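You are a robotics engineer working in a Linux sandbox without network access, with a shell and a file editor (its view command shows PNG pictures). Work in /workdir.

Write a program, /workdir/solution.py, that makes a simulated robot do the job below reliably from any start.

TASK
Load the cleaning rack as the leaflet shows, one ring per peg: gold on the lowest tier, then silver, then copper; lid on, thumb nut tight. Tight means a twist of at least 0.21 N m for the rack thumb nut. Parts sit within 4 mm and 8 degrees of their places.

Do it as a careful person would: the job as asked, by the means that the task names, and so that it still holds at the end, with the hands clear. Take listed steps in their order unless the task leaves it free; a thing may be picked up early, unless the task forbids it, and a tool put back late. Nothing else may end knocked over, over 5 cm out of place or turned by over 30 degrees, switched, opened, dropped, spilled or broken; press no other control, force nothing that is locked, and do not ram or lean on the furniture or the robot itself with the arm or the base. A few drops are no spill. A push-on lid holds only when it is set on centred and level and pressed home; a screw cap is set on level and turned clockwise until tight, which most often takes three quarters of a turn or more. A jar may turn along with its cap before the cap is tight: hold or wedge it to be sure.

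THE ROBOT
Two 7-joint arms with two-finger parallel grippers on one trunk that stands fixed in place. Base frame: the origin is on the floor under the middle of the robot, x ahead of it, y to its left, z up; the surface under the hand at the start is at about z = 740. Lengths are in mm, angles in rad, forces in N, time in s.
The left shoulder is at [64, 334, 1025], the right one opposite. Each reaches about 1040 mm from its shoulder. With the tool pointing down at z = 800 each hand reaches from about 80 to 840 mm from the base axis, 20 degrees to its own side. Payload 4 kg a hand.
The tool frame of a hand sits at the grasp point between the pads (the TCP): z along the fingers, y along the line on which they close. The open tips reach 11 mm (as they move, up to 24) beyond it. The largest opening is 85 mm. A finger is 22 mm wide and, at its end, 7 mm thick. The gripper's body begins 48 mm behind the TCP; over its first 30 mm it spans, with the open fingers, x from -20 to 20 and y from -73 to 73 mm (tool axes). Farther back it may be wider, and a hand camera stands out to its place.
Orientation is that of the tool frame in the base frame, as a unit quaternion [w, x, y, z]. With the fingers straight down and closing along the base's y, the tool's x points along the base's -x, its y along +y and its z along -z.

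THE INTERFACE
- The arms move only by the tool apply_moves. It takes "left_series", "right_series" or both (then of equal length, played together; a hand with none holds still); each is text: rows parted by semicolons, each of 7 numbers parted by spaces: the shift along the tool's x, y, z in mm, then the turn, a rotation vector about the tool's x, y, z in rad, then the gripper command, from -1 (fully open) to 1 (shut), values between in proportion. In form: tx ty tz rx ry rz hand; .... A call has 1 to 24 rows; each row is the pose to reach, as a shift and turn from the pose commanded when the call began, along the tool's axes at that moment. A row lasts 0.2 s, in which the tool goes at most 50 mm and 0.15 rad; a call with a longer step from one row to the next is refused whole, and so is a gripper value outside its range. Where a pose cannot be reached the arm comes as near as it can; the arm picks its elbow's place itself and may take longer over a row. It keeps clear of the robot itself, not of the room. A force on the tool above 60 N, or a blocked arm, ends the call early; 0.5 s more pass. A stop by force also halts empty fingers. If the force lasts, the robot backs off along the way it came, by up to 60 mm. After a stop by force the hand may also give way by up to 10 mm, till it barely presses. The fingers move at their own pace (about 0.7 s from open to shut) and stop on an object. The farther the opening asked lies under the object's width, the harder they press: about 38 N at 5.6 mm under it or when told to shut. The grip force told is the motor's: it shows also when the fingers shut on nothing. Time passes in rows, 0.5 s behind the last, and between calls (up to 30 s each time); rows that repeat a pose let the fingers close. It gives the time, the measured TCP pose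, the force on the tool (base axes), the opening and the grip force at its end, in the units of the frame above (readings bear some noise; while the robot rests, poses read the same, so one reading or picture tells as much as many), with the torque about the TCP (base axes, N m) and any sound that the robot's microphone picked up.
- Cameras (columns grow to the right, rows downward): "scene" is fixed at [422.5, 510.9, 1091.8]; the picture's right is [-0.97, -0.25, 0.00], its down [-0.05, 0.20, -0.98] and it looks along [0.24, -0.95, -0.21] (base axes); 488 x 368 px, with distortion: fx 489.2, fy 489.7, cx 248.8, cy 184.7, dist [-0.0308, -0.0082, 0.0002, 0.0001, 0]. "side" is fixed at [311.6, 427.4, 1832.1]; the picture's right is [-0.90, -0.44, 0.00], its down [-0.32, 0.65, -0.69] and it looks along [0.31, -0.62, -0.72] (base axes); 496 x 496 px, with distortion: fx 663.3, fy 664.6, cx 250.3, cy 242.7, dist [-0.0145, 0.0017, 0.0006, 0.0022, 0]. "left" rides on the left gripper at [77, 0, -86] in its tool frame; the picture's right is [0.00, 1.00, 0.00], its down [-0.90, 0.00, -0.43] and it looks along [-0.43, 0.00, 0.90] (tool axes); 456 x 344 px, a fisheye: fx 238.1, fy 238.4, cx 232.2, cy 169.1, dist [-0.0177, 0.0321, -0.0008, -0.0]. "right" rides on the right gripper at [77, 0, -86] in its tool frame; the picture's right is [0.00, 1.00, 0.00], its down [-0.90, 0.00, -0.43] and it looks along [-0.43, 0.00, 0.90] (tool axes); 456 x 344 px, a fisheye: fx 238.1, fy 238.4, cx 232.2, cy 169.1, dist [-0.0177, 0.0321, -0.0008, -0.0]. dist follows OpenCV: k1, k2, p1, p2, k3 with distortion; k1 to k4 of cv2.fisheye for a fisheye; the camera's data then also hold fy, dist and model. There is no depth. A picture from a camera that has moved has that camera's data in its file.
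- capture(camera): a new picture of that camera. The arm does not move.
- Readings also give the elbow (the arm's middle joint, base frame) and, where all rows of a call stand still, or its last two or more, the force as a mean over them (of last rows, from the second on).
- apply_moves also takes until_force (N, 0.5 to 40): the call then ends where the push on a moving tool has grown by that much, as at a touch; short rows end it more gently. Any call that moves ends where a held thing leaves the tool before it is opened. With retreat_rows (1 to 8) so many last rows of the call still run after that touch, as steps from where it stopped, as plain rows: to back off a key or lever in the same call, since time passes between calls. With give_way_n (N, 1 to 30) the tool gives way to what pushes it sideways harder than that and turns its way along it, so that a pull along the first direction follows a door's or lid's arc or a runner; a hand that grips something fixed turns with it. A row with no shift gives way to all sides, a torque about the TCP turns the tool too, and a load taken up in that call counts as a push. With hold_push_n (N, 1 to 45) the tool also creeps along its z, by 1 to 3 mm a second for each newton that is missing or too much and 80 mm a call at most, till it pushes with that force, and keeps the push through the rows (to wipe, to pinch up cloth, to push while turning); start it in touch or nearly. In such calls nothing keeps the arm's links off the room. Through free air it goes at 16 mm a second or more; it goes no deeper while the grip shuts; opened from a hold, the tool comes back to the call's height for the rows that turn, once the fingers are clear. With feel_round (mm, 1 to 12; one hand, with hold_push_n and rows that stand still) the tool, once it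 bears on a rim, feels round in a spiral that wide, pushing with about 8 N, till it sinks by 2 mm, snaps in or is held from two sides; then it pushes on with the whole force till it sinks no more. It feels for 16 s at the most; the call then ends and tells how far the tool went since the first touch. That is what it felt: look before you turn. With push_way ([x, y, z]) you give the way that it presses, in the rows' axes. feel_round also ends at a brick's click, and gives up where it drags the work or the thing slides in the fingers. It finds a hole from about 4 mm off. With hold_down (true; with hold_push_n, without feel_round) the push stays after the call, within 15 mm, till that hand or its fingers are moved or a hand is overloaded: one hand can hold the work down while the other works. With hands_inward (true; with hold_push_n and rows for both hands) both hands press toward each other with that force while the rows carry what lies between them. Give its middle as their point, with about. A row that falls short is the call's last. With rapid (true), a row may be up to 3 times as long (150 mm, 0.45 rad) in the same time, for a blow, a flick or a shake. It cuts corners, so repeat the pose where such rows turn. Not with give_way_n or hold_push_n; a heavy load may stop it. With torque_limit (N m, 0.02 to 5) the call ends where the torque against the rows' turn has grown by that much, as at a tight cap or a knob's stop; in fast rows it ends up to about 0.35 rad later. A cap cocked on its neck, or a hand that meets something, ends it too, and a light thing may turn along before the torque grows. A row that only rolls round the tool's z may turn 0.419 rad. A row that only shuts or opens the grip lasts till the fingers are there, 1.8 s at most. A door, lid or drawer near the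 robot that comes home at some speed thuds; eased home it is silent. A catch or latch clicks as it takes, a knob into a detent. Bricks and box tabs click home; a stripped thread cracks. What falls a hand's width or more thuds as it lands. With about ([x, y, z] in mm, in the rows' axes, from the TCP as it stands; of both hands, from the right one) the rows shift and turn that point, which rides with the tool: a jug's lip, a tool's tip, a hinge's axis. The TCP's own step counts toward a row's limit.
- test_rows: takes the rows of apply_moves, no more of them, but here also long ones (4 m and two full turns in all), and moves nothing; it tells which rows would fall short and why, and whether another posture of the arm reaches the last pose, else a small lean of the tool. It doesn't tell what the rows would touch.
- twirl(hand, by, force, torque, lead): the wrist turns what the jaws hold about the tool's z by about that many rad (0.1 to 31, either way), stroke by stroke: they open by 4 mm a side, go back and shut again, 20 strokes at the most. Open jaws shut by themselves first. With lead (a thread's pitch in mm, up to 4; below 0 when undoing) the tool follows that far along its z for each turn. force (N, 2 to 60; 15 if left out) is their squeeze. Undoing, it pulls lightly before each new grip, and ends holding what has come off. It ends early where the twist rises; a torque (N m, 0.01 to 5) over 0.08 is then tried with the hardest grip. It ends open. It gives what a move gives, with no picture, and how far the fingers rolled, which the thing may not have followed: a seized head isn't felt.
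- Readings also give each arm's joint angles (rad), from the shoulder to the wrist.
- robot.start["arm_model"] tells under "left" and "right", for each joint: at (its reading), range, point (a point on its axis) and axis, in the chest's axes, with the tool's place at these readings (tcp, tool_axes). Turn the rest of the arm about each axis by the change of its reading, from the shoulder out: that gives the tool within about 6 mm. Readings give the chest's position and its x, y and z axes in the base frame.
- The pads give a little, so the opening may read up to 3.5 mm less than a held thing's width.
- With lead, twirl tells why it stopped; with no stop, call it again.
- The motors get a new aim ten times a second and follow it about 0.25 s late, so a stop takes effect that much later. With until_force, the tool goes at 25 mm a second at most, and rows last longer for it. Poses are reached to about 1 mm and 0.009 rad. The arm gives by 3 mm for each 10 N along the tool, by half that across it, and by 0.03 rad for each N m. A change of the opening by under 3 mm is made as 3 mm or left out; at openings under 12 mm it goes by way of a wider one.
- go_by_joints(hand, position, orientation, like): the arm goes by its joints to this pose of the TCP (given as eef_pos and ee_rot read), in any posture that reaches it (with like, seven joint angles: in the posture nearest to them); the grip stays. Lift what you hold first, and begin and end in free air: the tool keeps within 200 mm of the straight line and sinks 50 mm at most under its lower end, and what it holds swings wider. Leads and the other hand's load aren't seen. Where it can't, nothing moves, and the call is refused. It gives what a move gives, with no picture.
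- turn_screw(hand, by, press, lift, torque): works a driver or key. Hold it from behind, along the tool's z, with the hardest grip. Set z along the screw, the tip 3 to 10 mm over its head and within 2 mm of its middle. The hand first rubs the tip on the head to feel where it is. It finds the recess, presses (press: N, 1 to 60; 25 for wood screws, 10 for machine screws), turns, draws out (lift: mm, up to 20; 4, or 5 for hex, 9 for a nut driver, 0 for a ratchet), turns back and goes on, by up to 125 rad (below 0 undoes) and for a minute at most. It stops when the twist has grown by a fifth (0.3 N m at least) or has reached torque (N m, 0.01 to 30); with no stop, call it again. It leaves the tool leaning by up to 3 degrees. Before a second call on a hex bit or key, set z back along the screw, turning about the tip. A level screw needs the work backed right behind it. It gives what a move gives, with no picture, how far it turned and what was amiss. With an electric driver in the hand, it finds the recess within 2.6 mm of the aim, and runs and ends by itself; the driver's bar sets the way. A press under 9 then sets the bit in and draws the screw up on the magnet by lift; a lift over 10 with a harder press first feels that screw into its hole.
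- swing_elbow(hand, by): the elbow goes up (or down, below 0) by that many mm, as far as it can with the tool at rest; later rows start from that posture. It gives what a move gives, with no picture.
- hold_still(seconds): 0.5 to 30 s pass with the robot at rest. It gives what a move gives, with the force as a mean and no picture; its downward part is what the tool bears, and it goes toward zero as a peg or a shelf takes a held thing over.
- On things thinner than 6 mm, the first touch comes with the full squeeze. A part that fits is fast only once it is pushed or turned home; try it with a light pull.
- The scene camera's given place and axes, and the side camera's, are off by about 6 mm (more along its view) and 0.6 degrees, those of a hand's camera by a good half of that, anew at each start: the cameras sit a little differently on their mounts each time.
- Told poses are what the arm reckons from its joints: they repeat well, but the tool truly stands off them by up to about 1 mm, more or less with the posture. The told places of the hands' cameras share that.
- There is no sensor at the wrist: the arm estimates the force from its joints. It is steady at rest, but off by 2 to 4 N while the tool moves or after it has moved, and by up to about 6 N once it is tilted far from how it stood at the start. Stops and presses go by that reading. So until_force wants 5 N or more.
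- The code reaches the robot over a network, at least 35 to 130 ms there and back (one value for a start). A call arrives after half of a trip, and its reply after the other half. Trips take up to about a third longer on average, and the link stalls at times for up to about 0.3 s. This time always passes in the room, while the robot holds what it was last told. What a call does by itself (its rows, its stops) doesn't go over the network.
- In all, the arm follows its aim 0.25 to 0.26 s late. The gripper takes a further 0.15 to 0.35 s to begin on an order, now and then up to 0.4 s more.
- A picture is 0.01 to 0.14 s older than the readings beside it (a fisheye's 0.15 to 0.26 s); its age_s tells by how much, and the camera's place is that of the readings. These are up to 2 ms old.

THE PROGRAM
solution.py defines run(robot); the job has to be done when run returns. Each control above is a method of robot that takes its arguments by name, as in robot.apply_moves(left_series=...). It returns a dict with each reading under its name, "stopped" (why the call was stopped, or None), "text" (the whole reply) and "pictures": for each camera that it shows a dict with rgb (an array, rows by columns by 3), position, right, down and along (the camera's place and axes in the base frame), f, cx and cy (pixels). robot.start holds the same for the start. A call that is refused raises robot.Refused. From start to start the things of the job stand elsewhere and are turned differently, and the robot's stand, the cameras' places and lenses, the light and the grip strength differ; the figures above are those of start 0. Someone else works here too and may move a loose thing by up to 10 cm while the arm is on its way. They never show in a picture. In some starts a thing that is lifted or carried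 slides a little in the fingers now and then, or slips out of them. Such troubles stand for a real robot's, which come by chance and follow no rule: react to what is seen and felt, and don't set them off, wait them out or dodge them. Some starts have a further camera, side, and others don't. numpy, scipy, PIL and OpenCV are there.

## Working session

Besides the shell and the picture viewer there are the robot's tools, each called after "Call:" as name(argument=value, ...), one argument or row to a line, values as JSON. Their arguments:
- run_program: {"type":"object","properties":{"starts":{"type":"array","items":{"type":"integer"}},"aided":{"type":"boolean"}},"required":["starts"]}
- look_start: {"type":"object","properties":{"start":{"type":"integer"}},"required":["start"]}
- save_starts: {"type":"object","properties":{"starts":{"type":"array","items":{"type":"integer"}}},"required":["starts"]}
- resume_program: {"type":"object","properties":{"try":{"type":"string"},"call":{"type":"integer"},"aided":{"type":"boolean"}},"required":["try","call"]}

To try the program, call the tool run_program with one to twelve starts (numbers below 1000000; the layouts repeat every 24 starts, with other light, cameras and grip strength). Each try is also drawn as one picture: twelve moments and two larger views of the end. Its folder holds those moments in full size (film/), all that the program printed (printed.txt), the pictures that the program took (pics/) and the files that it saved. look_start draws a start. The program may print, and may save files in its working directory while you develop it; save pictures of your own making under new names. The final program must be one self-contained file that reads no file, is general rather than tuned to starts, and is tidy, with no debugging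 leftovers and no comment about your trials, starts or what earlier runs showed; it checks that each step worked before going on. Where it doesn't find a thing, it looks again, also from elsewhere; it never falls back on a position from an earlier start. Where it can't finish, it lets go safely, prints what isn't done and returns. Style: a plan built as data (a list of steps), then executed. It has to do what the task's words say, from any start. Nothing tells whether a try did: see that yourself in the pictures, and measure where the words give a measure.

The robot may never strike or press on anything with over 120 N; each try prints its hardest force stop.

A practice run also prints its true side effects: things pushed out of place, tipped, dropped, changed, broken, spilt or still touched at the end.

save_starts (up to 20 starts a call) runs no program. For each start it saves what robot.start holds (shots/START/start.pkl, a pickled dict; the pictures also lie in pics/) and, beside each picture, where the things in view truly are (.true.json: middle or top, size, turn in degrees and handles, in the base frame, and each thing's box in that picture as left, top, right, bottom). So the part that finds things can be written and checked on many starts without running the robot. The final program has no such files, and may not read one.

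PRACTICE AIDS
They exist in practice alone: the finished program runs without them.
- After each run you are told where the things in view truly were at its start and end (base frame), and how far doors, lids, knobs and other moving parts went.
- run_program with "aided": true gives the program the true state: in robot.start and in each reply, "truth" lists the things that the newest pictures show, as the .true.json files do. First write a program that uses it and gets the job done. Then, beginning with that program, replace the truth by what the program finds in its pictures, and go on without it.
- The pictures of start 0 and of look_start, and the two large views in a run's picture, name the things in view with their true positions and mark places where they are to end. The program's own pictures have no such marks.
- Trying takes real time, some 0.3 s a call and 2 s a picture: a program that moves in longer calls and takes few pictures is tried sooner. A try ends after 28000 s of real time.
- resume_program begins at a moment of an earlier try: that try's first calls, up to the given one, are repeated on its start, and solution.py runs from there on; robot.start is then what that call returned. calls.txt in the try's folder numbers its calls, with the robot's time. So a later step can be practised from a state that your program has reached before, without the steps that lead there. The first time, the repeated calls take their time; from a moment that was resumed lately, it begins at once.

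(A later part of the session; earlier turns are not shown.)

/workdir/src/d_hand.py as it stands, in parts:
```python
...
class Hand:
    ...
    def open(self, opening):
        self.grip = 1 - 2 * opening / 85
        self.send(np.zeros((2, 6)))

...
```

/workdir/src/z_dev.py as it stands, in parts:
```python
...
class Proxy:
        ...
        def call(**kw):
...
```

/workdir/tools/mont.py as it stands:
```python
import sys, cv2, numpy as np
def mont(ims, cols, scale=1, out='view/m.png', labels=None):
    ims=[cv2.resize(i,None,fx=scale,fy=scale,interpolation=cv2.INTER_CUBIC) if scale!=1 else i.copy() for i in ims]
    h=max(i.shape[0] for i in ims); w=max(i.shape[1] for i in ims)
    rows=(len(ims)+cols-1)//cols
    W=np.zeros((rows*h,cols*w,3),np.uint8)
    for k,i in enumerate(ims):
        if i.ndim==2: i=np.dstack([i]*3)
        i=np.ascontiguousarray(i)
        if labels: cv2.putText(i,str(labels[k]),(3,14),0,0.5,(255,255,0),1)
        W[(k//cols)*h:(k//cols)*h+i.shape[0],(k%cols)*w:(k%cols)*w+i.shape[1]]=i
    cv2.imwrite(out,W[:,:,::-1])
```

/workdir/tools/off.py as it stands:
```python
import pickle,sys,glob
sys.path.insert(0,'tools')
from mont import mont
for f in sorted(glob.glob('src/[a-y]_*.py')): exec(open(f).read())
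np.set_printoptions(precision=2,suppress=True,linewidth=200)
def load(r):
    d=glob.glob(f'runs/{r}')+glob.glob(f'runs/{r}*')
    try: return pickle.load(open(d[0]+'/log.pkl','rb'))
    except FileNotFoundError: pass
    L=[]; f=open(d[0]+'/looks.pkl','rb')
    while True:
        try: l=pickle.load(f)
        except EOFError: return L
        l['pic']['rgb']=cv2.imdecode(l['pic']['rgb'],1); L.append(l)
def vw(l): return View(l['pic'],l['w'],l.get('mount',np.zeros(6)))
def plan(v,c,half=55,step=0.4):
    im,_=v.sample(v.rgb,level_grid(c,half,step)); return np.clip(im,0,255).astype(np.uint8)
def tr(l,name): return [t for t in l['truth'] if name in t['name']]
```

Call:
run_program(
  starts=[1,4,5,7,13,15,17,21],
  aided=true,
)

```text
start 1: the program ran to its end; ended at 992 s after 534 calls; force stops 0; side effects: none; picture: runs/021_start1/film.png
truly, at the start (base frame, mm): cleaning rack stand middle [732.0, -424.0, 807.0], turned -86.0 degrees; peg tier middle [565.0, -580.0, 756.0], turned 45.0 degrees; plain gold ring middle [640.0, -228.0, 760.0], turned -90.0 degrees; plain gold ring middle [695.0, -332.0, 760.0], turned -90.0 degrees; plain gold ring middle [750.0, -280.0, 760.0], turned -90.0 degrees; peg tier middle [705.0, -595.0, 756.0], turned -65.0 degrees; plain silver ring middle [640.0, -280.0, 760.0], turned -90.0 degrees; plain silver ring middle [695.0, -228.0, 760.0], turned -90.0 degrees; plain silver ring middle [750.0, -332.0, 760.0], turned -90.0 degrees; peg tier middle [820.0, -595.0, 756.0], turned -40.0 degrees; plain copper ring middle [640.0, -332.0, 760.0], turned -90.0 degrees; plain copper ring middle [695.0, -280.0, 760.0], turned -90.0 degrees; plain copper ring middle [750.0, -228.0, 760.0], turned -90.0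 degrees; rack lid middle [569.0, -430.0, 749.0], turned -94.0 degrees; rack thumb nut middle [832.0, -380.0, 749.0], turned -30.0 degrees; rouge bar middle [585.0, -115.0, 767.0], turned -96.0 degrees
truly, at the end (base frame, mm): cleaning rack stand middle [732.0, -420.0, 807.0], turned -89.0 degrees; peg tier middle [732.0, -419.0, 829.0], turned -43.0 degrees; plain gold ring middle [711.0, -443.0, 759.0], turned -87.0 degrees; plain gold ring middle [722.0, -390.0, 759.0], turned -116.0 degrees; plain gold ring middle [763.0, -424.0, 759.0], turned 34.0 degrees; peg tier middle [732.0, -419.0, 767.0], turned -161.0 degrees; plain silver ring middle [723.0, -390.0, 790.0], turned 153.0 degrees; plain silver ring middle [712.0, -443.0, 790.0], turned -87.0 degrees; plain silver ring middle [763.0, -425.0, 790.0], turned 150.0 degrees; peg tier middle [732.0, -419.0, 798.0], turned -162.0 degrees; plain copper ring middle [712.0, -442.0, 821.0], turned -73.0 degrees; plain copper ring middle [724.0, -390.0, 821.0], turned -178.0 degrees; plain copper ring middle [763.0, -426.0, 821.0], turned 68.0 degrees; rack lid middle [732.0, -420.0, 853.0], turned -163.0 degrees; rack thumb nut middle [732.0, -420.0, 871.0], turned 3.0 degrees; rouge bar middle [585.0, -115.0, 767.0], turned -96.0 degrees
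tier 2 on the rod: not yet (the tier does not go down the rod)
tier 2 on the rod: not yet (the part sits badly in the fingers)
tier 2 on the rod: not yet (the tier does not go down the rod)
The rack is loaded and the nut took 0.32 N m.

start 4: the program ran to its end; ended at 925 s after 490 calls; force stops 0; side effects: none; picture: runs/021_start4/film.png
truly, at the start (base frame, mm): cleaning rack stand middle [782.0, -315.0, 807.0], turned 100.0 degrees; peg tier middle [539.0, -540.0, 756.0], turned 131.0 degrees; plain gold ring middle [640.0, -128.0, 760.0], turned -90.0 degrees; plain gold ring middle [695.0, -232.0, 760.0], turned -90.0 degrees; plain gold ring middle [730.0, -176.0, 756.0], turned -93.0 degrees; peg tier middle [687.0, -446.0, 756.0], turned -72.0 degrees; plain silver ring middle [640.0, -180.0, 760.0], turned -90.0 degrees; plain silver ring middle [695.0, -128.0, 760.0], turned -90.0 degrees; plain silver ring middle [750.0, -232.0, 760.0], turned -90.0 degrees; peg tier middle [820.0, -495.0, 756.0], turned -40.0 degrees; plain copper ring middle [640.0, -232.0, 760.0], turned -90.0 degrees; plain copper ring middle [695.0, -180.0, 760.0], turned -90.0 degrees; plain copper ring middle [750.0, -128.0, 760.0], turned -90.0 degrees; rack lid middle [538.0, -312.0, 749.0], turned -62.0 degrees; rack thumb nut middle [551.0, -196.0, 749.0], turned 115.0 degrees; rouge bar middle [585.0, -15.0, 767.0], turned -96.0 degrees
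truly, at the end (base frame, mm): cleaning rack stand middle [746.0, -328.0, 807.0], turned 50.0 degrees; peg tier middle [746.0, -328.0, 829.0], turned 165.0 degrees; plain gold ring middle [751.0, -298.0, 759.0], turned 128.0 degrees; plain gold ring middle [771.0, -346.0, 759.0], turned 4.0 degrees; plain gold ring middle [718.0, -340.0, 759.0], turned -97.0 degrees; peg tier middle [746.0, -328.0, 767.0], turned 173.0 degrees; plain silver ring middle [717.0, -338.0, 790.0], turned -113.0 degrees; plain silver ring middle [750.0, -296.0, 790.0], turned 126.0 degrees; plain silver ring middle [770.0, -346.0, 790.0], turned 97.0 degrees; peg tier middle [746.0, -327.0, 798.0], turned 52.0 degrees; plain copper ring middle [767.0, -349.0, 821.0], turned 30.0 degrees; plain copper ring middle [715.0, -335.0, 821.0], turned -95.0 degrees; plain copper ring middle [753.0, -297.0, 821.0], turned 150.0 degrees; rack lid middle [746.0, -328.0, 853.0], turned -135.0 degrees; rack thumb nut middle [746.0, -328.0, 871.0], turned 10.0 degrees; transformer cover middle [565.0, -670.0, 766.0], turned -90.0 degrees
thumb nut tight: not yet (the grip missed the nut)
The rack is loaded and the nut took 0.34 N m.

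start 5: the program ran to its end; ended at 927 s after 481 calls; force stops 0; side effects: none; picture: runs/021_start5/film.png
truly, at the start (base frame, mm): cleaning rack stand middle [690.0, -449.0, 807.0], turned -7.0 degrees; peg tier middle [567.0, -646.0, 756.0], turned -51.0 degrees; plain gold ring middle [640.0, -228.0, 760.0], turned -90.0 degrees; plain gold ring middle [695.0, -332.0, 760.0], turned -90.0 degrees; plain gold ring middle [750.0, -280.0, 760.0], turned -90.0 degrees; peg tier middle [808.0, -469.0, 756.0], turned -90.0 degrees; plain silver ring middle [640.0, -280.0, 760.0], turned -90.0 degrees; plain silver ring middle [695.0, -228.0, 760.0], turned -90.0 degrees; plain silver ring middle [750.0, -332.0, 760.0], turned -90.0 degrees; peg tier middle [762.0, -648.0, 756.0], turned 20.0 degrees; plain copper ring middle [640.0, -332.0, 760.0], turned -90.0 degrees; plain copper ring middle [695.0, -279.0, 760.0], turned -88.0 degrees; plain copper ring middle [751.0, -228.0, 760.0], turned -87.0 degrees; rack lid middle [571.0, -448.0, 749.0], turned 6.0 degrees; rack thumb nut middle [566.0, -236.0, 749.0], turned 60.0 degrees; rouge bar middle [585.0, -115.0, 767.0], turned -96.0 degrees
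truly, at the end (base frame, mm): cleaning rack stand middle [689.0, -462.0, 807.0], turned -38.0 degrees; peg tier middle [689.0, -462.0, 829.0], turned 51.0 degrees; plain gold ring middle [714.0, -482.0, 759.0], turned 4.0 degrees; plain gold ring middle [695.0, -432.0, 759.0], turned 169.0 degrees; plain gold ring middle [659.0, -472.0, 759.0], turned -119.0 degrees; peg tier middle [689.0, -462.0, 767.0], turned 169.0 degrees; plain silver ring middle [694.0, -431.0, 790.0], turned 128.0 degrees; plain silver ring middle [714.0, -482.0, 790.0], turned 4.0 degrees; plain silver ring middle [661.0, -474.0, 790.0], turned -50.0 degrees; peg tier middle [689.0, -462.0, 798.0], turned 173.0 degrees; plain copper ring middle [695.0, -431.0, 821.0], turned -159.0 degrees; plain copper ring middle [661.0, -473.0, 821.0], turned -97.0 degrees; plain copper ring middle [714.0, -482.0, 821.0], turned 29.0 degrees; rack lid middle [689.0, -462.0, 853.0], turned -8.0 degrees; rack thumb nut middle [689.0, -462.0, 871.0], turned -21.0 degrees; rouge bar middle [585.0, -115.0, 767.0], turned -96.0 degrees
The rack is loaded and the nut took 0.29 N m.

start 7: the program ran to its end; ended at 1004 s after 543 calls; force stops 0; side effects: none; picture: runs/021_start7/film.png
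truly, at the start (base frame, mm): cleaning rack stand middle [676.0, -356.0, 807.0], turned -100.0 degrees; peg tier middle [556.0, -538.0, 756.0], turned -142.0 degrees; plain gold ring middle [640.0, -128.0, 760.0], turned -90.0 degrees; plain gold ring middle [695.0, -232.0, 760.0], turned -90.0 degrees; plain gold ring middle [749.0, -180.0, 760.0], turned -121.0 degrees; peg tier middle [692.0, -487.0, 756.0], turned -72.0 degrees; plain silver ring middle [640.0, -180.0, 760.0], turned -90.0 degrees; plain silver ring middle [695.0, -128.0, 760.0], turned -90.0 degrees; plain silver ring middle [750.0, -232.0, 760.0], turned -90.0 degrees; peg tier middle [820.0, -495.0, 756.0], turned -40.0 degrees; plain copper ring middle [640.0, -232.0, 760.0], turned -90.0 degrees; plain copper ring middle [695.0, -180.0, 760.0], turned -90.0 degrees; plain copper ring middle [750.0, -130.0, 760.0], turned -99.0 degrees; rack lid middle [539.0, -341.0, 749.0], turned 19.0 degrees; rack thumb nut middle [841.0, -263.0, 749.0], turned -113.0 degrees; transformer cover middle [565.0, -670.0, 766.0], turned -90.0 degrees
truly, at the end (base frame, mm): cleaning rack stand middle [679.0, -351.0, 807.0], turned -100.0 degrees; peg tier middle [680.0, -351.0, 798.0], turned -31.0 degrees; plain gold ring middle [711.0, -351.0, 759.0], turned 45.0 degrees; plain gold ring middle [664.0, -324.0, 759.0], turned -151.0 degrees; plain gold ring middle [664.0, -377.0, 759.0], turned -106.0 degrees; peg tier middle [679.0, -351.0, 767.0], turned -151.0 degrees; plain silver ring middle [665.0, -324.0, 790.0], turned 164.0 degrees; plain silver ring middle [711.0, -351.0, 790.0], turned 42.0 degrees; plain silver ring middle [664.0, -377.0, 790.0], turned -15.0 degrees; peg tier middle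 [680.0, -351.0, 829.0], turned 89.0 degrees; plain copper ring middle [712.0, -352.0, 821.0], turned 73.0 degrees; plain copper ring middle [665.0, -323.0, 821.0], turned 180.0 degrees; plain copper ring middle [664.0, -376.0, 821.0], turned -62.0 degrees; rack lid middle [680.0, -351.0, 853.0], turned 29.0 degrees; rack thumb nut middle [679.0, -351.0, 871.0], turned -132.0 degrees; transformer cover middle [565.0, -670.0, 766.0], turned -90.0 degrees
camera calibrated: not yet (the tier is not where it was)
gold ring 3 on its peg: not yet (the rack is not where it was)
gold ring 3 on its peg: not yet (the rack is not where it was)
tier 2 on the rod: not yet (the tier does not go down the rod)
The rack is loaded and the nut took 0.32 N m.

start 13: the program ran to its end; ended at 996 s after 556 calls; force stops 0; side effects: none; picture: runs/021_start13/film.png
truly, at the start (base frame, mm): cleaning rack stand middle [685.0, -403.0, 807.0], turned 157.0 degrees; peg tier middle [571.0, -584.0, 756.0], turned 18.0 degrees; plain gold ring middle [640.0, -178.0, 760.0], turned -90.0 degrees; plain gold ring middle [695.0, -282.0, 760.0], turned -90.0 degrees; plain gold ring middle [750.0, -230.0, 760.0], turned -90.0 degrees; peg tier middle [705.0, -545.0, 756.0], turned -65.0 degrees; plain silver ring middle [640.0, -230.0, 760.0], turned -90.0 degrees; plain silver ring middle [696.0, -177.0, 760.0], turned -93.0 degrees; plain silver ring middle [750.0, -282.0, 760.0], turned -90.0 degrees; peg tier middle [829.0, -559.0, 756.0], turned 3.0 degrees; plain copper ring middle [640.0, -282.0, 760.0], turned -90.0 degrees; plain copper ring middle [695.0, -230.0, 760.0], turned -90.0 degrees; plain copper ring middle [750.0, -178.0, 760.0], turned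 -90.0 degrees; rack lid middle [544.0, -221.0, 749.0], turned -165.0 degrees; rack thumb nut middle [808.0, -421.0, 749.0], turned -111.0 degrees; rouge bar middle [585.0, -65.0, 767.0], turned -96.0 degrees
truly, at the end (base frame, mm): cleaning rack stand middle [690.0, -384.0, 807.0], turned -167.0 degrees; peg tier middle [690.0, -384.0, 829.0], turned -5.0 degrees; plain gold ring middle [716.0, -369.0, 759.0], turned 74.0 degrees; plain gold ring middle [664.0, -368.0, 759.0], turned -167.0 degrees; plain gold ring middle [689.0, -414.0, 759.0], turned -46.0 degrees; peg tier middle [690.0, -384.0, 767.0], turned -121.0 degrees; plain silver ring middle [663.0, -367.0, 790.0], turned -167.0 degrees; plain silver ring middle [717.0, -369.0, 790.0], turned 115.0 degrees; plain silver ring middle [688.0, -414.0, 790.0], turned 16.0 degrees; peg tier middle [690.0, -384.0, 798.0], turned -122.0 degrees; plain copper ring middle [686.0, -414.0, 821.0], turned -20.0 degrees; plain copper ring middle [717.0, -371.0, 821.0], turned 100.0 degrees; plain copper ring middle [664.0, -365.0, 821.0], turned -147.0 degrees; rack lid middle [690.0, -384.0, 853.0], turned -126.0 degrees; rack thumb nut middle [690.0, -384.0, 871.0], turned -170.0 degrees; rouge bar middle [585.0, -65.0, 767.0], turned -96.0 degrees
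thumb nut on the rod: not yet (no loose nut can be taken)
thumb nut tight: not yet (the grip missed the nut)
The rack is loaded and the nut took 0.32 N m.

start 15: the program ran to its end; ended at 1238 s after 751 calls; force stops 0; side effects: none; picture: runs/021_start15/film.png
truly, at the start (base frame, mm): cleaning rack stand middle [743.0, -402.0, 807.0], turned -65.0 degrees; peg tier middle [558.0, -532.0, 756.0], turned 14.0 degrees; plain gold ring middle [640.0, -178.0, 760.0], turned -90.0 degrees; plain gold ring middle [695.0, -282.0, 760.0], turned -86.0 degrees; plain gold ring middle [750.0, -230.0, 760.0], turned -90.0 degrees; peg tier middle [690.0, -552.0, 756.0], turned -73.0 degrees; plain silver ring middle [640.0, -230.0, 760.0], turned -90.0 degrees; plain silver ring middle [695.0, -178.0, 760.0], turned -90.0 degrees; plain silver ring middle [750.0, -282.0, 760.0], turned -90.0 degrees; peg tier middle [820.0, -545.0, 756.0], turned -40.0 degrees; plain copper ring middle [640.0, -282.0, 760.0], turned -90.0 degrees; plain copper ring middle [695.0, -230.0, 760.0], turned -90.0 degrees; plain copper ring middle [749.0, -178.0, 760.0], turned -95.0 degrees; rack lid middle [558.0, -380.0, 749.0], turned 156.0 degrees; rack thumb nut middle [528.0, -172.0, 749.0], turned 179.0 degrees; transformer cover middle [565.0, -720.0, 766.0], turned -90.0 degrees
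truly, at the end (base frame, mm): cleaning rack stand middle [731.0, -411.0, 807.0], turned 19.0 degrees; peg tier middle [731.0, -410.0, 829.0], turned 58.0 degrees; plain gold ring middle [702.0, -419.0, 759.0], turned -118.0 degrees; plain gold ring middle [737.0, -381.0, 759.0], turned 123.0 degrees; plain gold ring middle [754.0, -430.0, 759.0], turned 2.0 degrees; peg tier middle [731.0, -410.0, 767.0], turned -72.0 degrees; plain silver ring middle [737.0, -380.0, 790.0], turned 123.0 degrees; plain silver ring middle [702.0, -419.0, 790.0], turned -117.0 degrees; plain silver ring middle [754.0, -430.0, 790.0], turned 63.0 degrees; peg tier middle [731.0, -410.0, 798.0], turned -72.0 degrees; plain copper ring middle [732.0, -379.0, 821.0], turned 114.0 degrees; plain copper ring middle [756.0, -427.0, 821.0], turned 9.0 degrees; plain copper ring middle [703.0, -424.0, 821.0], turned -122.0 degrees; rack lid middle [731.0, -411.0, 853.0], turned 169.0 degrees; rack thumb nut middle [731.0, -411.0, 871.0], turned -146.0 degrees; rouge bar middle [585.0, -65.0, 767.0], turned -96.0 degrees
gold ring 3 on its peg: not yet (the rack is not where it was)
gold ring 3 on its peg: not yet (the rack is not where it was)
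gold ring 3 on its peg: not yet (the rack is not where it was)
copper ring 3 on its peg: not yet (the rack is not where it was)
copper ring 3 on its peg: not yet (the rack is not where it was)
lid on: not yet (the lid is not where it was)
lid on: not yet (no loose lid can be taken)
lid on: not yet (the lid is not where it was)
lid on: not yet (the lid is not where it was)
thumb nut tight: not yet (the grip missed the nut)
thumb nut tight: not yet (the check failed)
The rack is loaded and the nut took 0.30 N m.

start 17: the program ran to its end; ended at 828 s after 431 calls; force stops 0; side effects: none; picture: runs/021_start17/film.png
truly, at the start (base frame, mm): cleaning rack stand middle [693.0, -359.0, 807.0], turned 176.0 degrees; peg tier middle [672.0, -528.0, 756.0], turned -98.0 degrees; plain gold ring middle [640.0, -128.0, 760.0], turned -90.0 degrees; plain gold ring middle [695.0, -232.0, 760.0], turned -90.0 degrees; plain gold ring middle [750.0, -180.0, 760.0], turned -90.0 degrees; peg tier middle [819.0, -354.0, 756.0], turned 83.0 degrees; plain silver ring middle [640.0, -180.0, 760.0], turned -90.0 degrees; plain silver ring middle [695.0, -127.0, 760.0], turned -93.0 degrees; plain silver ring middle [750.0, -232.0, 760.0], turned -90.0 degrees; peg tier middle [805.0, -534.0, 756.0], turned -52.0 degrees; plain copper ring middle [640.0, -232.0, 760.0], turned -90.0 degrees; plain copper ring middle [695.0, -180.0, 760.0], turned -90.0 degrees; plain copper ring middle [750.0, -128.0, 760.0], turned -90.0 degrees; rack lid middle [568.0, -351.0, 749.0], turned -178.0 degrees; rack thumb nut middle [559.0, -203.0, 749.0], turned -97.0 degrees; transformer cover middle [565.0, -670.0, 766.0], turned -90.0 degrees
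truly, at the end (base frame, mm): cleaning rack stand middle [694.0, -359.0, 807.0], turned 174.0 degrees; peg tier middle [694.0, -359.0, 798.0], turned -157.0 degrees; plain gold ring middle [676.0, -385.0, 759.0], turned -80.0 degrees; plain gold ring middle [681.0, -332.0, 759.0], turned 157.0 degrees; plain gold ring middle [725.0, -361.0, 759.0], turned 39.0 degrees; peg tier middle [694.0, -359.0, 767.0], turned -36.0 degrees; plain silver ring middle [681.0, -331.0, 790.0], turned 155.0 degrees; plain silver ring middle [676.0, -384.0, 790.0], turned -85.0 degrees; plain silver ring middle [725.0, -362.0, 790.0], turned 112.0 degrees; peg tier middle [694.0, -359.0, 829.0], turned -157.0 degrees; plain copper ring middle [676.0, -384.0, 821.0], turned -67.0 degrees; plain copper ring middle [682.0, -331.0, 821.0], turned 174.0 degrees; plain copper ring middle [725.0, -362.0, 821.0], turned 62.0 degrees; rack lid middle [694.0, -359.0, 853.0], turned -158.0 degrees; rack thumb nut middle [694.0, -359.0, 871.0], turned -135.0 degrees; transformer cover middle [565.0, -670.0, 766.0], turned -90.0 degrees
The rack is loaded and the nut took 0.30 N m.

start 21: the program ran to its end; ended at 852 s after 477 calls; force stops 0; side effects: none; picture: runs/021_start21/film.png
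truly, at the start (base frame, mm): cleaning rack stand middle [763.0, -345.0, 807.0], turned -150.0 degrees; peg tier middle [583.0, -482.0, 756.0], turned 0.0 degrees; plain gold ring middle [639.0, -128.0, 760.0], turned -86.0 degrees; plain gold ring middle [695.0, -232.0, 760.0], turned -90.0 degrees; plain gold ring middle [750.0, -180.0, 760.0], turned -90.0 degrees; peg tier middle [705.0, -495.0, 756.0], turned -65.0 degrees; plain silver ring middle [640.0, -180.0, 760.0], turned -90.0 degrees; plain silver ring middle [695.0, -128.0, 760.0], turned -90.0 degrees; plain silver ring middle [750.0, -232.0, 760.0], turned -90.0 degrees; peg tier middle [820.0, -495.0, 756.0], turned -40.0 degrees; plain copper ring middle [640.0, -232.0, 760.0], turned -90.0 degrees; plain copper ring middle [695.0, -180.0, 760.0], turned -90.0 degrees; plain copper ring middle [750.0, -128.0, 760.0], turned -90.0 degrees; rack lid middle [532.0, -122.0, 749.0], turned -170.0 degrees; rack thumb nut middle [651.0, -307.0, 749.0], turned -121.0 degrees; transformer cover middle [565.0, -670.0, 766.0], turned -90.0 degrees
truly, at the end (base frame, mm): cleaning rack stand middle [765.0, -344.0, 807.0], turned -151.0 degrees; peg tier middle [765.0, -344.0, 829.0], turned -151.0 degrees; plain gold ring middle [749.0, -370.0, 759.0], turned -76.0 degrees; plain gold ring middle [796.0, -345.0, 759.0], turned 85.0 degrees; plain gold ring middle [750.0, -316.0, 759.0], turned 156.0 degrees; peg tier middle [765.0, -344.0, 798.0], turned -151.0 degrees; plain silver ring middle [751.0, -317.0, 790.0], turned 164.0 degrees; plain silver ring middle [749.0, -371.0, 790.0], turned -78.0 degrees; plain silver ring middle [797.0, -344.0, 790.0], turned 90.0 degrees; peg tier middle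 [765.0, -344.0, 767.0], turned 89.0 degrees; plain copper ring middle [797.0, -344.0, 821.0], turned 58.0 degrees; plain copper ring middle [612.0, -352.0, 744.0], turned -107.0 degrees; plain copper ring middle [751.0, -317.0, 821.0], turned 177.0 degrees; rack lid middle [532.0, -122.0, 749.0], turned -170.0 degrees; rack thumb nut middle [651.0, -307.0, 749.0], turned -121.0 degrees; transformer cover middle [565.0, -670.0, 766.0], turned -90.0 degrees
tier 1 on the rod: not yet (the tier does not go down the rod)
tier 2 on the rod: not yet (the part sits badly in the fingers)
copper ring 3 on its peg: not yet (the rack is not where it was)
copper ring 3 on its peg: not yet (the rack is not where it was)
copper ring 3 on its peg: not yet (the rack is not where it was)
copper ring 3 on its peg: not yet (the rack is not where it was)
copper ring 3 on its peg: not yet (the rack is not where it was)
copper ring 3 on its peg: not yet (the rack is not where it was)
Not done: copper ring 3 on its peg, lid on, thumb nut on the rod, thumb nut tight
```

```bash
cd /workdir && cat > tools/around.sh <<'E'
#!/bin/bash
# around.sh RUN PATTERN [before] [after] [max]
sed -E 's/ +/ /g; s/\[ /[/g' runs/$1/out.txt | grep -B${3:-8} -A${4:-0} -m${5:-9} -E "$2" | cut -c1-${W:-150}
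E
cat > tools/mv.sh <<'E'
#!/bin/bash
# mv.sh RUN first last
sed -E 's/ +/ /g; s/\[ /[/g' runs/$1/moves.txt | awk -v a=$2 -v b=$3 '{n=substr($2,2)+0; if(n>=a&&n<=b) print}' | cut -c1-${W:-230}
E
chmod +x tools/*.sh; tools/around.sh 021_start1 'PRINT tier' 9 0; echo; tools/around.sh 021_start7 'PRINT tier' 9 0; echo;  tools/around.sh 021_start21 'PRINT tier' 9 0
```

```text
 271 #137 sight tier[820.4 -594.3 740. ] 0.78 h-0.8 t110 e[0.4 0.7 0. ]
 271 #137 pinpoint tier[820.4 -594.3 740. ] 0.88 h-3.9 t110 e[0.4 0.7 0. ] swing 4.98
 275 #139 lower [-0.7 -1. ] 31.78 True z 779.40
 276 #140 pinch 16.00
 280 #143 inspect L 1 tier[730.8 -421.7 752. ] 0.66 h-0.5 t112 e[-0.2 1.3 0. ] rod [0.1 -0.9] e [-0.1 0.4] free 0 nut False
 284 #146 carry tier[731.5 -421.2 879.4] 0.37 h-6.0 t115 e[0.5 0.8 5.4] hold [-19.4 -1. 35.7] tilt 0
 287 #149 carry tier[730.7 -422.6 880. ] 0.35 h-5.9 t112 e[0.7 1.4 6. ] hold [-19.4 -1.2 35.7] tilt 0
 291 #150 lower [0.2 0. ] 14 True z 906.30
 296 #151 lower [0. 0.] 87.50 False z 828.20
 296 #151 PRINT tier 2 on the rod: not yet (the tier does not go down the rod)
 312 #164 survey rack tier[730.1 -421.3 752. ] 1.00 h-0.7 t112 e[0.1 1.7 0. ] ((tier, 565, -578, 1.00), (lid, 569, -429, 0.80), (nut, 830, -380, 0.70)
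 312 #164 recover
 314 #166 inspect L 1 tier[730.8 -421.3 752. ] 0.67 h-0.1 t112 e[0.8 1.7 0. ] rod [0.4 -1.2] e [0.2 0.5] free 0 nut False
 316 #168 inspect L 1 tier[730.7 -422.1 752. ] 0.70 h-0.4 t112 e[0.7 0.9 0. ] rod [0.2 -1.1] e [-0.1 -0.2] free 0 nut False
 332 #175 lower [0. 0.] 38 False z 790.90
 335 #177 put_down
 335 #177 PRINT tier 2 on the rod: not yet (the part sits badly in the fingers)
--
 355 #194 sight tier[718.6 -526.5 740. ] 0.88 h-3.5 t31 e[0.6 1.5 0. ]
 363 #197 sight tier[718.8 -527.7 740. ] 0.82 h-0.7 t31 e[0.8 0.3 0. ]
 363 #197 pinpoint tier[718.8 -527.7 740. ] 1.52 h-2.7 t31 e[0.8 0.3 0. ] swing 5.01
 366 #199 lower [-0. -1.5] 32.68 True z 778.60
 368 #200 pinch 16.30
 372 #203 inspect L 1 tier[731.5 -421.3 752. ] 0.67 h-0.6 t112 e[0.5 1.7 0. ] rod [-0. -1.] e [0.5 0.7] free 0 nut False
 376 #206 carry tier[731.4 -420.9 879.4] 0.85 h-0.6 t112 e[0.4 1.1 0.4] hold [-20.5 -1.1 34.8] tilt 0
 380 #207 lower [0.1 -1.4] 14 True z 904.60
 382 #208 lower [0. 0.] 85.74 False z 900.20
 382 #208 PRINT tier 2 on the rod: not yet (the tier does not go down the rod)

 396 #216 sight tier[590.5 -483.8 740. ] 0.98 h-1.0 t6 e[0.5 3.2 0. ]
 404 #219 sight tier[590.5 -484.7 740. ] 0.69 h1.2 t6 e[0.5 2.3 0. ]
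 404 #219 pinpoint tier[590.5 -484.7 740. ] 1.41 h0.4 t6 e[0.5 2.3 0. ] swing 10.00
 407 #221 lower [-1. -0.8] 32.18 True z 779.40
 409 #222 pinch 16.00
 412 #225 inspect L 1 tier[674.6 -351.6 752. ] 0.76 h1.6 t119 e[0.6 2.4 0. ] rod [0.5 -0.7] e [1.1 1.7] free 0 nut False
 416 #228 carry tier[675.1 -351.6 880.1] 0.87 h0.9 t-1 e[0.1 2.4 1.1] hold [-20.4 -1.4 34.9] tilt 0
 420 #229 lower [0. -0.8] 14 True z 906.20
 422 #230 lower [0. 0.] 87.40 False z 900.20
 422 #230 PRINT tier 2 on the rod: not yet (the tier does not go down the rod)

 82 #43 sight tier[819.4 -495.5 740. ] 0.97 h-1.4 t110 e[-0.6 -0.5 0. ]
 90 #46 sight tier[819.9 -494.9 740. ] 0.67 h0.1 t110 e[-0.1 0.1 0. ]
 90 #46 pinpoint tier[819.9 -494.9 740. ] 1.33 h-0.7 t110 e[-0.1 0.1 0. ] swing -0.04
 94 #48 lower [0. -0.2] 32.58 True z 779.70
 95 #49 pinch 15.90
 99 #52 inspect L 0 stand[762.3 -345.1 740. ] 0.50 h-2.1 t0 e[-0.7 -0.1 0. ] rod [0.9 0.6] e [0.2 0.5] free 0 nut False
 102 #55 carry tier[763.8 -344.1 880.2] 0.81 h0.6 t1 e[0.8 -0.1 1.2] hold [-19.7 -0.3 35.5] tilt 2
 106 #56 lower [-0.6 -0.4] 14 True z 905.70
 108 #57 lower [0. 0.] 117.92 False z 898.10
 108 #57 PRINT tier 1 on the rod: not yet (the tier does not go down the rod)
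--
 320 #164 sight tier[704.2 -494.8 740. ] 0.94 h-2.1 t85 e[-0.8 0.2 0. ]
 328 #167 sight tier[704.6 -494.8 740. ] 0.63 h-0.1 t85 e[-0.4 0.2 0. ]
 328 #167 pinpoint tier[704.6 -494.8 740. ] 1.47 h-1.4 t85 e[-0.4 0.2 0. ] swing -10.03
 331 #169 lower [-0.2 0.1] 32.08 True z 779.60
 333 #170 pinch 15.90
 337 #173 inspect L 1 tier[763.8 -344.1 752. ] 0.75 h0.8 t119 e[-0.2 -0.1 0. ] rod [0.7 -0.5] e [0.5 -0.6] free 0 nut False
 341 #176 carry tier[763.6 -344.9 879.7] 0.25 h-7.1 t70 e[-0.4 0.1 8.7] hold [-20.1 -0.3 35.1] tilt 1
 357 #182 lower [0. 0.] 38 False z 788.50
 360 #184 put_down
 360 #184 PRINT tier 2 on the rod: not yet (the part sits badly in the fingers)
```

```bash
cd /workdir && tools/mv.sh 021_start1 140 151; echo; tools/mv.sh 021_start7 228 232; echo; tools/mv.sh 021_start21 55 58;  tools/mv.sh 021_start21 169 176; tools/around.sh 021_start1 '#208 PRINT' 0 9; cat > tools/show.py <<'E'
"""show.py RUN:call[,call..] ... raw pictures taken at or next after these calls; C=crop"""
exec(open('tools/off.py').read())
import os
ims=[];lab=[]
for a in sys.argv[1:]:
    r,cs=a.split(':'); L=load(r)
    for c in cs.split(','):
        l=next(l for l in L if l['call']>=int(c)); im=l['pic']['rgb']
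        if os.environ.get('C'): im=im[90:344,90:370]
        ims.append(im); lab.append('%s #%d'%(r[4:],l['call']))
mont(ims,int(os.environ.get('N',3)),float(os.environ.get('S',1)),'view/m.png',lab)
E
python3 tools/show.py 021_start1:137,143,146 021_start21:167,173,176
```

```text
 276.2 #140 pinch n 2 [812.4 -592.5 779.9] h 5 l 40 q [-18 61 7 72 -54 11 56] f [-0.9 1. 2.2] mz 0.12 w 16.0 29.6 
 278.1 #141 stack n 6 [812.7 -592.1 945. ] h 5 l 40 q [-8 49 27 67 -47 33 38] f [-1.2 0.7 0. ] mz 0.02 w 16.0 29.8 
 280.1 #142 inspect n 7 [674.7 -410.3 945.1] h -5 l 12 q [13 42 39 73 -29 63 15] f [-0.1 0.7 0.7] mz 0.1 w 16.0 30.1 
 282.2 #144 carry n 6 [723.4 -421.1 945.5] h -4 l 40 q [11 34 26 97 -43 16 32] f [-1.9 0.8 0.1] mz -0.07 w 16.0 29.8 
 284.0 #145 carry n 3 [723.3 -420.4 919.2] h -5 l 40 q [7 36 20 99 -45 10 34] f [-2. 0.8 1.2] mz 0.06 w 16.0 29.7 {'until_force': 12} 
 285.5 #147 carry n 4 [722.2 -421.3 945.1] h -7 l 40 q [14 34 29 97 -42 15 28] f [-1. 1.1 0.7] mz -0.03 w 16.0 29.7 
 287.3 #148 carry n 3 [722.5 -421.7 919.8] h -8 l 40 q [11 36 25 98 -44 10 30] f [-0.5 0.3 0.9] mz 0.13 w 16.0 29.9 {'until_force': 12} 
 291.2 #150 thread n 16 [723.3 -421.5 906.3] h -8 l 40 q [9 37 22 99 -45 8 31] f [-2.4 1.2 1.4] mz 0.15 w 16.0 29.9 {'until_force': 7} 
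 296.0 #151 thread n 20 [723.6 -421.2 828.2] h -8 l 40 q [-3 45 2 102 -42 -8 32] f [-0.9 1.3 2.7] mz 0.01 w 16.0 29.8 {'until_force': 8} stopped in row 20 (right hand): the force on the tool changed by as much as was asked; the co

 420.2 #229 thread n 16 [667.8 -351.7 906.2] h -12 l 40 q [18 32 21 110 4 1 -21] f [-0.7 -0.3 -1.7] mz -0.02 w 16.0 36.4 {'until_force': 7} 
 421.9 #230 thread n 20 [668. -351.7 900.2] h -12 l 40 q [18 32 21 111 4 0 -21] f [-0.8 -0.6 -0.4] mz -0.02 w 16.0 37.5 {'until_force': 8} stopped in row 6 (right hand): the force on the tool changed by as much as was asked; the c
 423.1 #231 recover n 3 [667.8 -351.9 946. ] h -12 l 40 q [19 27 22 108 4 7 -20] f [-0.7 -0.4 -2.2] mz 0.04 w 16.0 37.0 
 425.2 #232 survey n 8 [541.1 -559.6 945.5] h -11 l 25 q [-8 22 19 106 -3 29 -10] f [-0.1 -0.3 0. ] mz -0.02 w 16.0 36.4 

 106.2 #56 thread n 16 [755.4 -343.7 905.7] h -2 l 40 q [-7 39 -11 93 48 11 -47] f [-0.9 -0.7 -0.8] mz -0.09 w 15.9 22.1 {'until_force': 7} 
 108.0 #57 thread n 24 [755.1 -344.6 898.1] h -2 l 40 q [-6 40 -9 94 49 9 -47] f [-2.5 -1.1 -1.8] mz 0.13 w 15.9 21.9 {'until_force': 8} stopped in row 6 (right hand): the force on the tool changed by as much as was asked; the com
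 109.2 #58 recover n 3 [755.5 -344. 945.6] h -2 l 40 q [-12 37 -18 91 45 18 -41] f [-2.2 -0.8 -1.5] mz -0.12 w 15.9 22.1 
 331.4 #169 pinch n 9 [697.6 -492.2 779.6] h -10 l 40 q [0 50 15 104 -3 -12 -15] f [-1.6 -0.1 -0.7] mz 0.1 w 30.7 0.0 {'until_force': 10} 
 332.9 #170 pinch n 2 [697.5 -492.1 779.6] h -10 l 40 q [-1 50 15 104 -3 -12 -15] f [-1.6 -0.4 -0.4] mz 0.12 w 15.9 21.5 
 334.7 #171 stack n 6 [697.5 -492.1 945.8] h -10 l 40 q [2 32 18 98 -1 12 -13] f [-2.9 -1. -0.6] mz 0.27 w 15.9 22.0 
 336.9 #172 inspect n 8 [707. -354.9 944.4] h 12 l 12 q [-6 42 -3 65 -1 61 13] f [-0.7 -0.9 -1.9] mz 0.07 w 15.9 21.8 
 338.9 #174 carry n 6 [757.4 -346.3 944.7] h 11 l 40 q [-14 37 -14 89 -7 17 22] f [-3.6 -3. -1.9] mz 0.2 w 15.9 21.8 
 340.6 #175 carry n 3 [756.7 -346.2 919.5] h 11 l 40 q [-14 39 -14 91 -7 12 22] f [-2.6 0.7 -2.4] mz -0.06 w 15.9 22.1 {'until_force': 12} 
 382 #208 PRINT tier 2 on the rod: not yet (the tier does not go down the rod)
 397 #221 survey rack tier[730.2 -421.3 752. ] 1.03 h-0.5 t112 e[-0.8 1.7 0. ] ((tier, 565, -579, 1.20), (lid, 569, -428, 0.70), (nut, 829, -379, 0.60
 397 #221 recover
 400 #223 inspect L 1 tier[730.8 -421.9 752. ] 0.65 h-0.0 t112 e[-0.2 1.1 0. ] rod [-0. -0.6] e [-0.3 0.5] free 0 nut False
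 402 #225 inspect L 1 tier[731. -421.7 752. ] 0.68 h0.4 t112 e[-0. 1.3 0. ] rod [0.3 -1.2] e [0.2 0.1] free 0 nut False
 406 #228 carry tier[731.1 -422.4 879.8] 0.83 h-0.3 t107 e[1.1 0.6 0.8] hold [-20.7 -1.2 34.6] tilt 1
 410 #231 carry tier[731.4 -423.8 879. ] 0.87 h-0.3 t112 e[1.4 1.2 1. ] hold [-20.7 -1. 34.6] tilt 1
 413 #232 lower [-0.1 0.9] 14 True z 905.40
 418 #233 lower [0. 0.] 86.59 False z 823.10
 422 #236 thread
```

View /workdir/view/m.png

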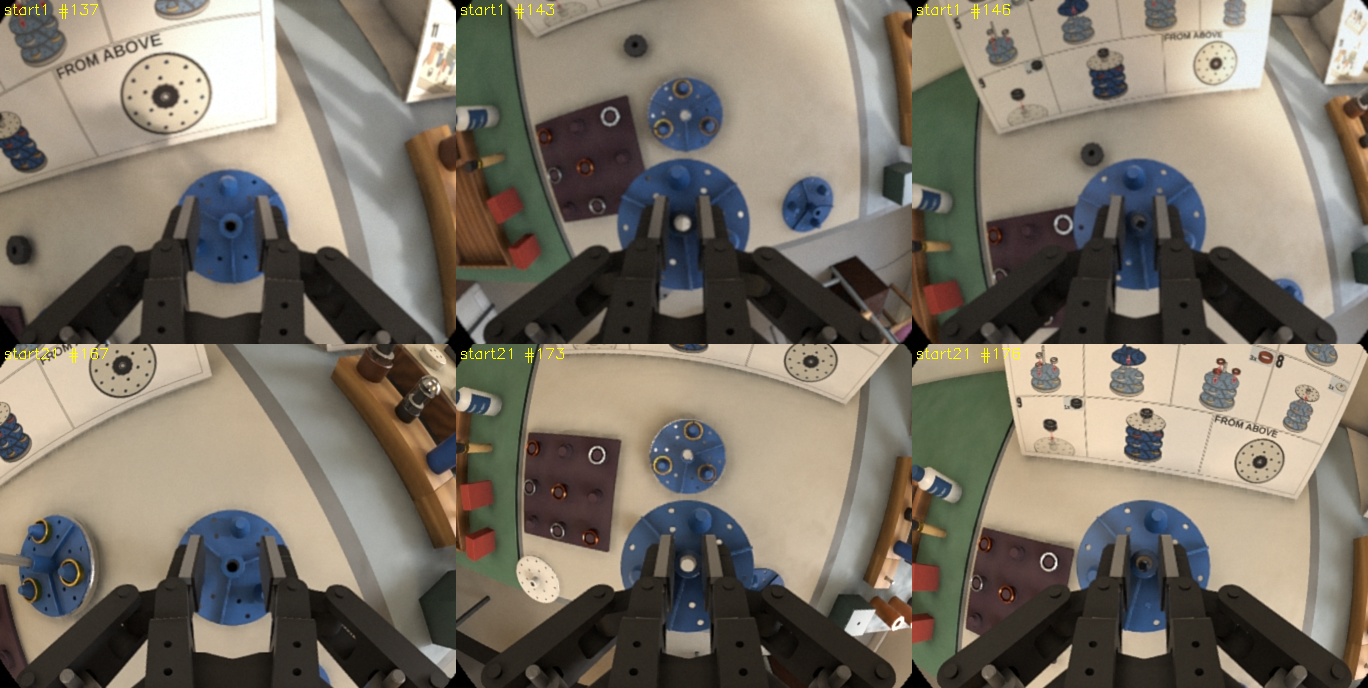

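```bash
cd /workdir && tools/around.sh 021_start7 'PRINT gold' 5 2; echo; tools/around.sh 021_start15 'PRINT (gold|copper)' 3 0; echo;  tools/around.sh 021_start21 'PRINT copper' 5 1 3
```

```text
 308 #159 pinpoint gold[749.4 -177.5 756. ] 0.97 h2.1 t0 e[0.4 2.5 0. ] swing 35.03
 312 #161 lower [1.7 0.1] 31.56 True z 782.10
 313 #162 pinch 22.10
 317 #165 inspect L 1 tier[674.9 -352.9 752. ] 0.83 h1.6 t119 e[0.9 1.1 0. ] rod [0.8 -0.1] e [1.6 1.1] free 1 nut False
 325 #168 carry gold[659.5 -379.6 780.5] 0.87 h1.5 t0 e[1.5 2.4 0.5] hold [-11.2 -0.4 25.4] tilt 1
 325 #168 PRINT gold ring 3 on its peg: not yet (the rack is not where it was)
 342 #181 survey rack tier[674.9 -352. 752. ] 1.16 h1.7 t119 e[0.9 2. 0. ] ((tier, 820, -492, 1.60), (tier, 590, -483, 1.40), (lid, 538, -339, 0.90), 
 342 #181 recover
 344 #183 inspect L 1 tier[674.1 -351.5 752. ] 0.77 h1.7 t119 e[0.1 2.5 0. ] rod [0. 0.] e [0.1 2.5] free 1 nut False
 347 #185 inspect L 1 tier[674.7 -352.7 752. ] 0.79 h1.9 t119 e[0.7 1.3 0. ] rod [0.2 -0.4] e [0.9 0.9] free 1 nut False
 355 #188 carry gold[659.1 -378.8 781. ] 0.84 h0.6 t0 e[1.1 2.2 3. ] hold [-10.6 -0.2 25.9] tilt 2
 355 #188 PRINT gold ring 3 on its peg: not yet (the rack is not where it was)
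 371 #201 survey rack tier[674.1 -351.8 752. ] 1.20 h2.4 t119 e[0.1 2.2 0. ] ((tier, 589, -484, 1.40), (tier, 820, -493, 1.30), (lid, 538, -339, 1.00)
 371 #201 recover

 230 #119 pinch 22.10
 234 #122 inspect L 1 tier[745.9 -406.8 752. ] 0.70 h0.9 t113 e[0.9 -2.8 0. ] rod [-0.1 0.2] e [0.8 -2.6] free 1 nut False
 242 #125 carry gold[728.5 -432.8 780.7] 0.43 h11.4 t0 e[0.5 -2.8 -0.3] hold [-12. 1.5 24.7] tilt 2
 242 #125 PRINT gold ring 3 on its peg: not yet (the rack is not where it was)
--
 262 #140 inspect L 1 tier[745.1 -406. 752. ] 0.85 h-1.3 t113 e[0.1 -2. 0. ] rod [-0.3 0.2] e [-0.1 -1.8] free 1 nut False
 264 #142 inspect L 1 tier[746.2 -406. 752. ] 0.70 h1.8 t113 e[1.2 -2. 0. ] rod [0.1 0.2] e [1.3 -1.8] free 1 nut False
 272 #145 carry gold[728.7 -430.9 780.7] 0.84 h0.1 t0 e[1.7 -1.9 -0.3] hold [-11.4 1.5 25.2] tilt 1
 272 #145 PRINT gold ring 3 on its peg: not yet (the rack is not where it was)
--
 292 #160 inspect L 1 tier[744.5 -406.8 752. ] 0.77 h-2.4 t113 e[-0.5 -2.8 0. ] rod [0.2 0.2] e [-0.3 -2.6] free 1 nut False
 294 #162 inspect L 1 tier[744.9 -406.1 752. ] 0.74 h2.1 t113 e[-0.1 -2.1 0. ] rod [0.8 -0.6] e [0.8 -2.7] free 1 nut False
 302 #165 carry silver[725.6 -432.1 780.9] 0.47 h10.9 t0 e[0.6 -3.1 -0.1] hold [-12.3 1.4 24.5] tilt 2
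 302 #165 PRINT gold ring 3 on its peg: not yet (the rack is not where it was)
--
 654 #358 pinch 22.10
 658 #361 inspect L 3 tier[749.1 -407.2 814. ] 0.86 h-0.9 t2 e[1.1 -2.2 0. ] rod [-0.5 -0.3] e [0.7 -2.5] free 1 nut False
 664 #364 carry copper[735.4 -434. 841.9] 0.73 h-1.7 t0 e[1.4 -1. -0.1] hold [-11.3 1.3 25.3] tilt 1
 664 #364 PRINT copper ring 3 on its peg: not yet (the rack is not where it was)
--
 682 #379 inspect L 3 tier[748.5 -406.6 814. ] 0.86 h-1.5 t2 e[0.5 -1.6 0. ] rod [-0.5 -0.4] e [-0. -2.1] free 1 nut False
 685 #381 inspect L 3 tier[748.8 -407.2 814. ] 0.85 h-1.3 t2 e[0.8 -2.2 0. ] rod [-0.1 -0.1] e [0.7 -2.3] free 1 nut False
 690 #384 carry copper[733.4 -433.7 842.7] 0.36 h-15.5 t0 e[1.4 -0.7 -0.3] hold [-10.7 0.7 25.8] tilt 1
 690 #384 PRINT copper ring 3 on its peg: not yet (the rack is not where it was)

 683 #361 pinpoint copper[694.5 -180.6 756. ] 0.70 h-36.7 t0 e[-0.5 -0.6 0. ] swing 10.13
 686 #363 lower [0.9 1. ] 31.36 True z 782.50
 688 #364 pinch 22.00
 692 #367 inspect L 3 tier[765.6 -345.2 814. ] 0.89 h0.2 t118 e[0.6 -1.2 0. ] rod [0.1 -0.3] e [0.7 -1.5] free 1 nut False
 698 #370 carry copper[750.6 -372. 842.7] 0.77 h2.2 t0 e[0.6 -0. -0.3] hold [-11.6 1.2 25.1] tilt 0
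 698 #370 PRINT copper ring 3 on its peg: not yet (the rack is not where it was)
 713 #383 survey rack tier[764.1 -343. 814. ] 0.73 h-2.1 t118 e[-0.9 1. 0. ] ((lid, 532, -122, 0.90), (nut, 651, -307, 0.90))
 713 #383 recover
 715 #385 inspect L 3 tier[765.3 -343.8 814. ] 0.88 h-0.0 t119 e[0.3 0.2 0. ] rod [-0.1 -0.1] e [0.2 0. ] free 1 nut False
 718 #387 inspect L 3 tier[766.4 -345. 814. ] 0.89 h0.4 t119 e[1.4 -1. 0. ] rod [0.1 -0.2] e [1.4 -1.1] free 1 nut False
 724 #390 carry copper[749.6 -370.7 842.8] 0.80 h1.9 t0 e[0.6 -0.7 -0.2] hold [-11.4 1.2 25.2] tilt 1
 724 #390 PRINT copper ring 3 on its peg: not yet (the rack is not where it was)
 740 #403 survey rack tier[763.8 -344.4 814. ] 1.10 h-2.4 t119 e[-1.2 -0.4 0. ] ((lid, 532, -121, 0.60), (nut, 649, -307, 0.80))
 740 #403 recover
 742 #405 inspect L 3 tier[765.6 -344. 814. ] 0.86 h-0.3 t118 e[0.6 -0. 0. ] rod [-0.2 0.1] e [0.5 0. ] free 1 nut False
 745 #407 inspect L 3 tier[765.8 -344.8 814. ] 0.87 h0.4 t118 e[0.8 -0.8 0. ] rod [-0.2 -0.6] e [0.5 -1.5] free 1 nut False
 751 #410 carry copper[748.5 -370.7 842.5] 0.85 h0.9 t0 e[0.5 0.3 -0.5] hold [-11.6 0.9 25. ] tilt 0
 751 #410 PRINT copper ring 3 on its peg: not yet (the rack is not where it was)
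 767 #423 survey rack tier[764.9 -344. 814. ] 0.74 h-0.2 t118 e[-0.1 -0. 0. ] ((lid, 532, -123, 0.70), (nut, 651, -308, 0.90))
```

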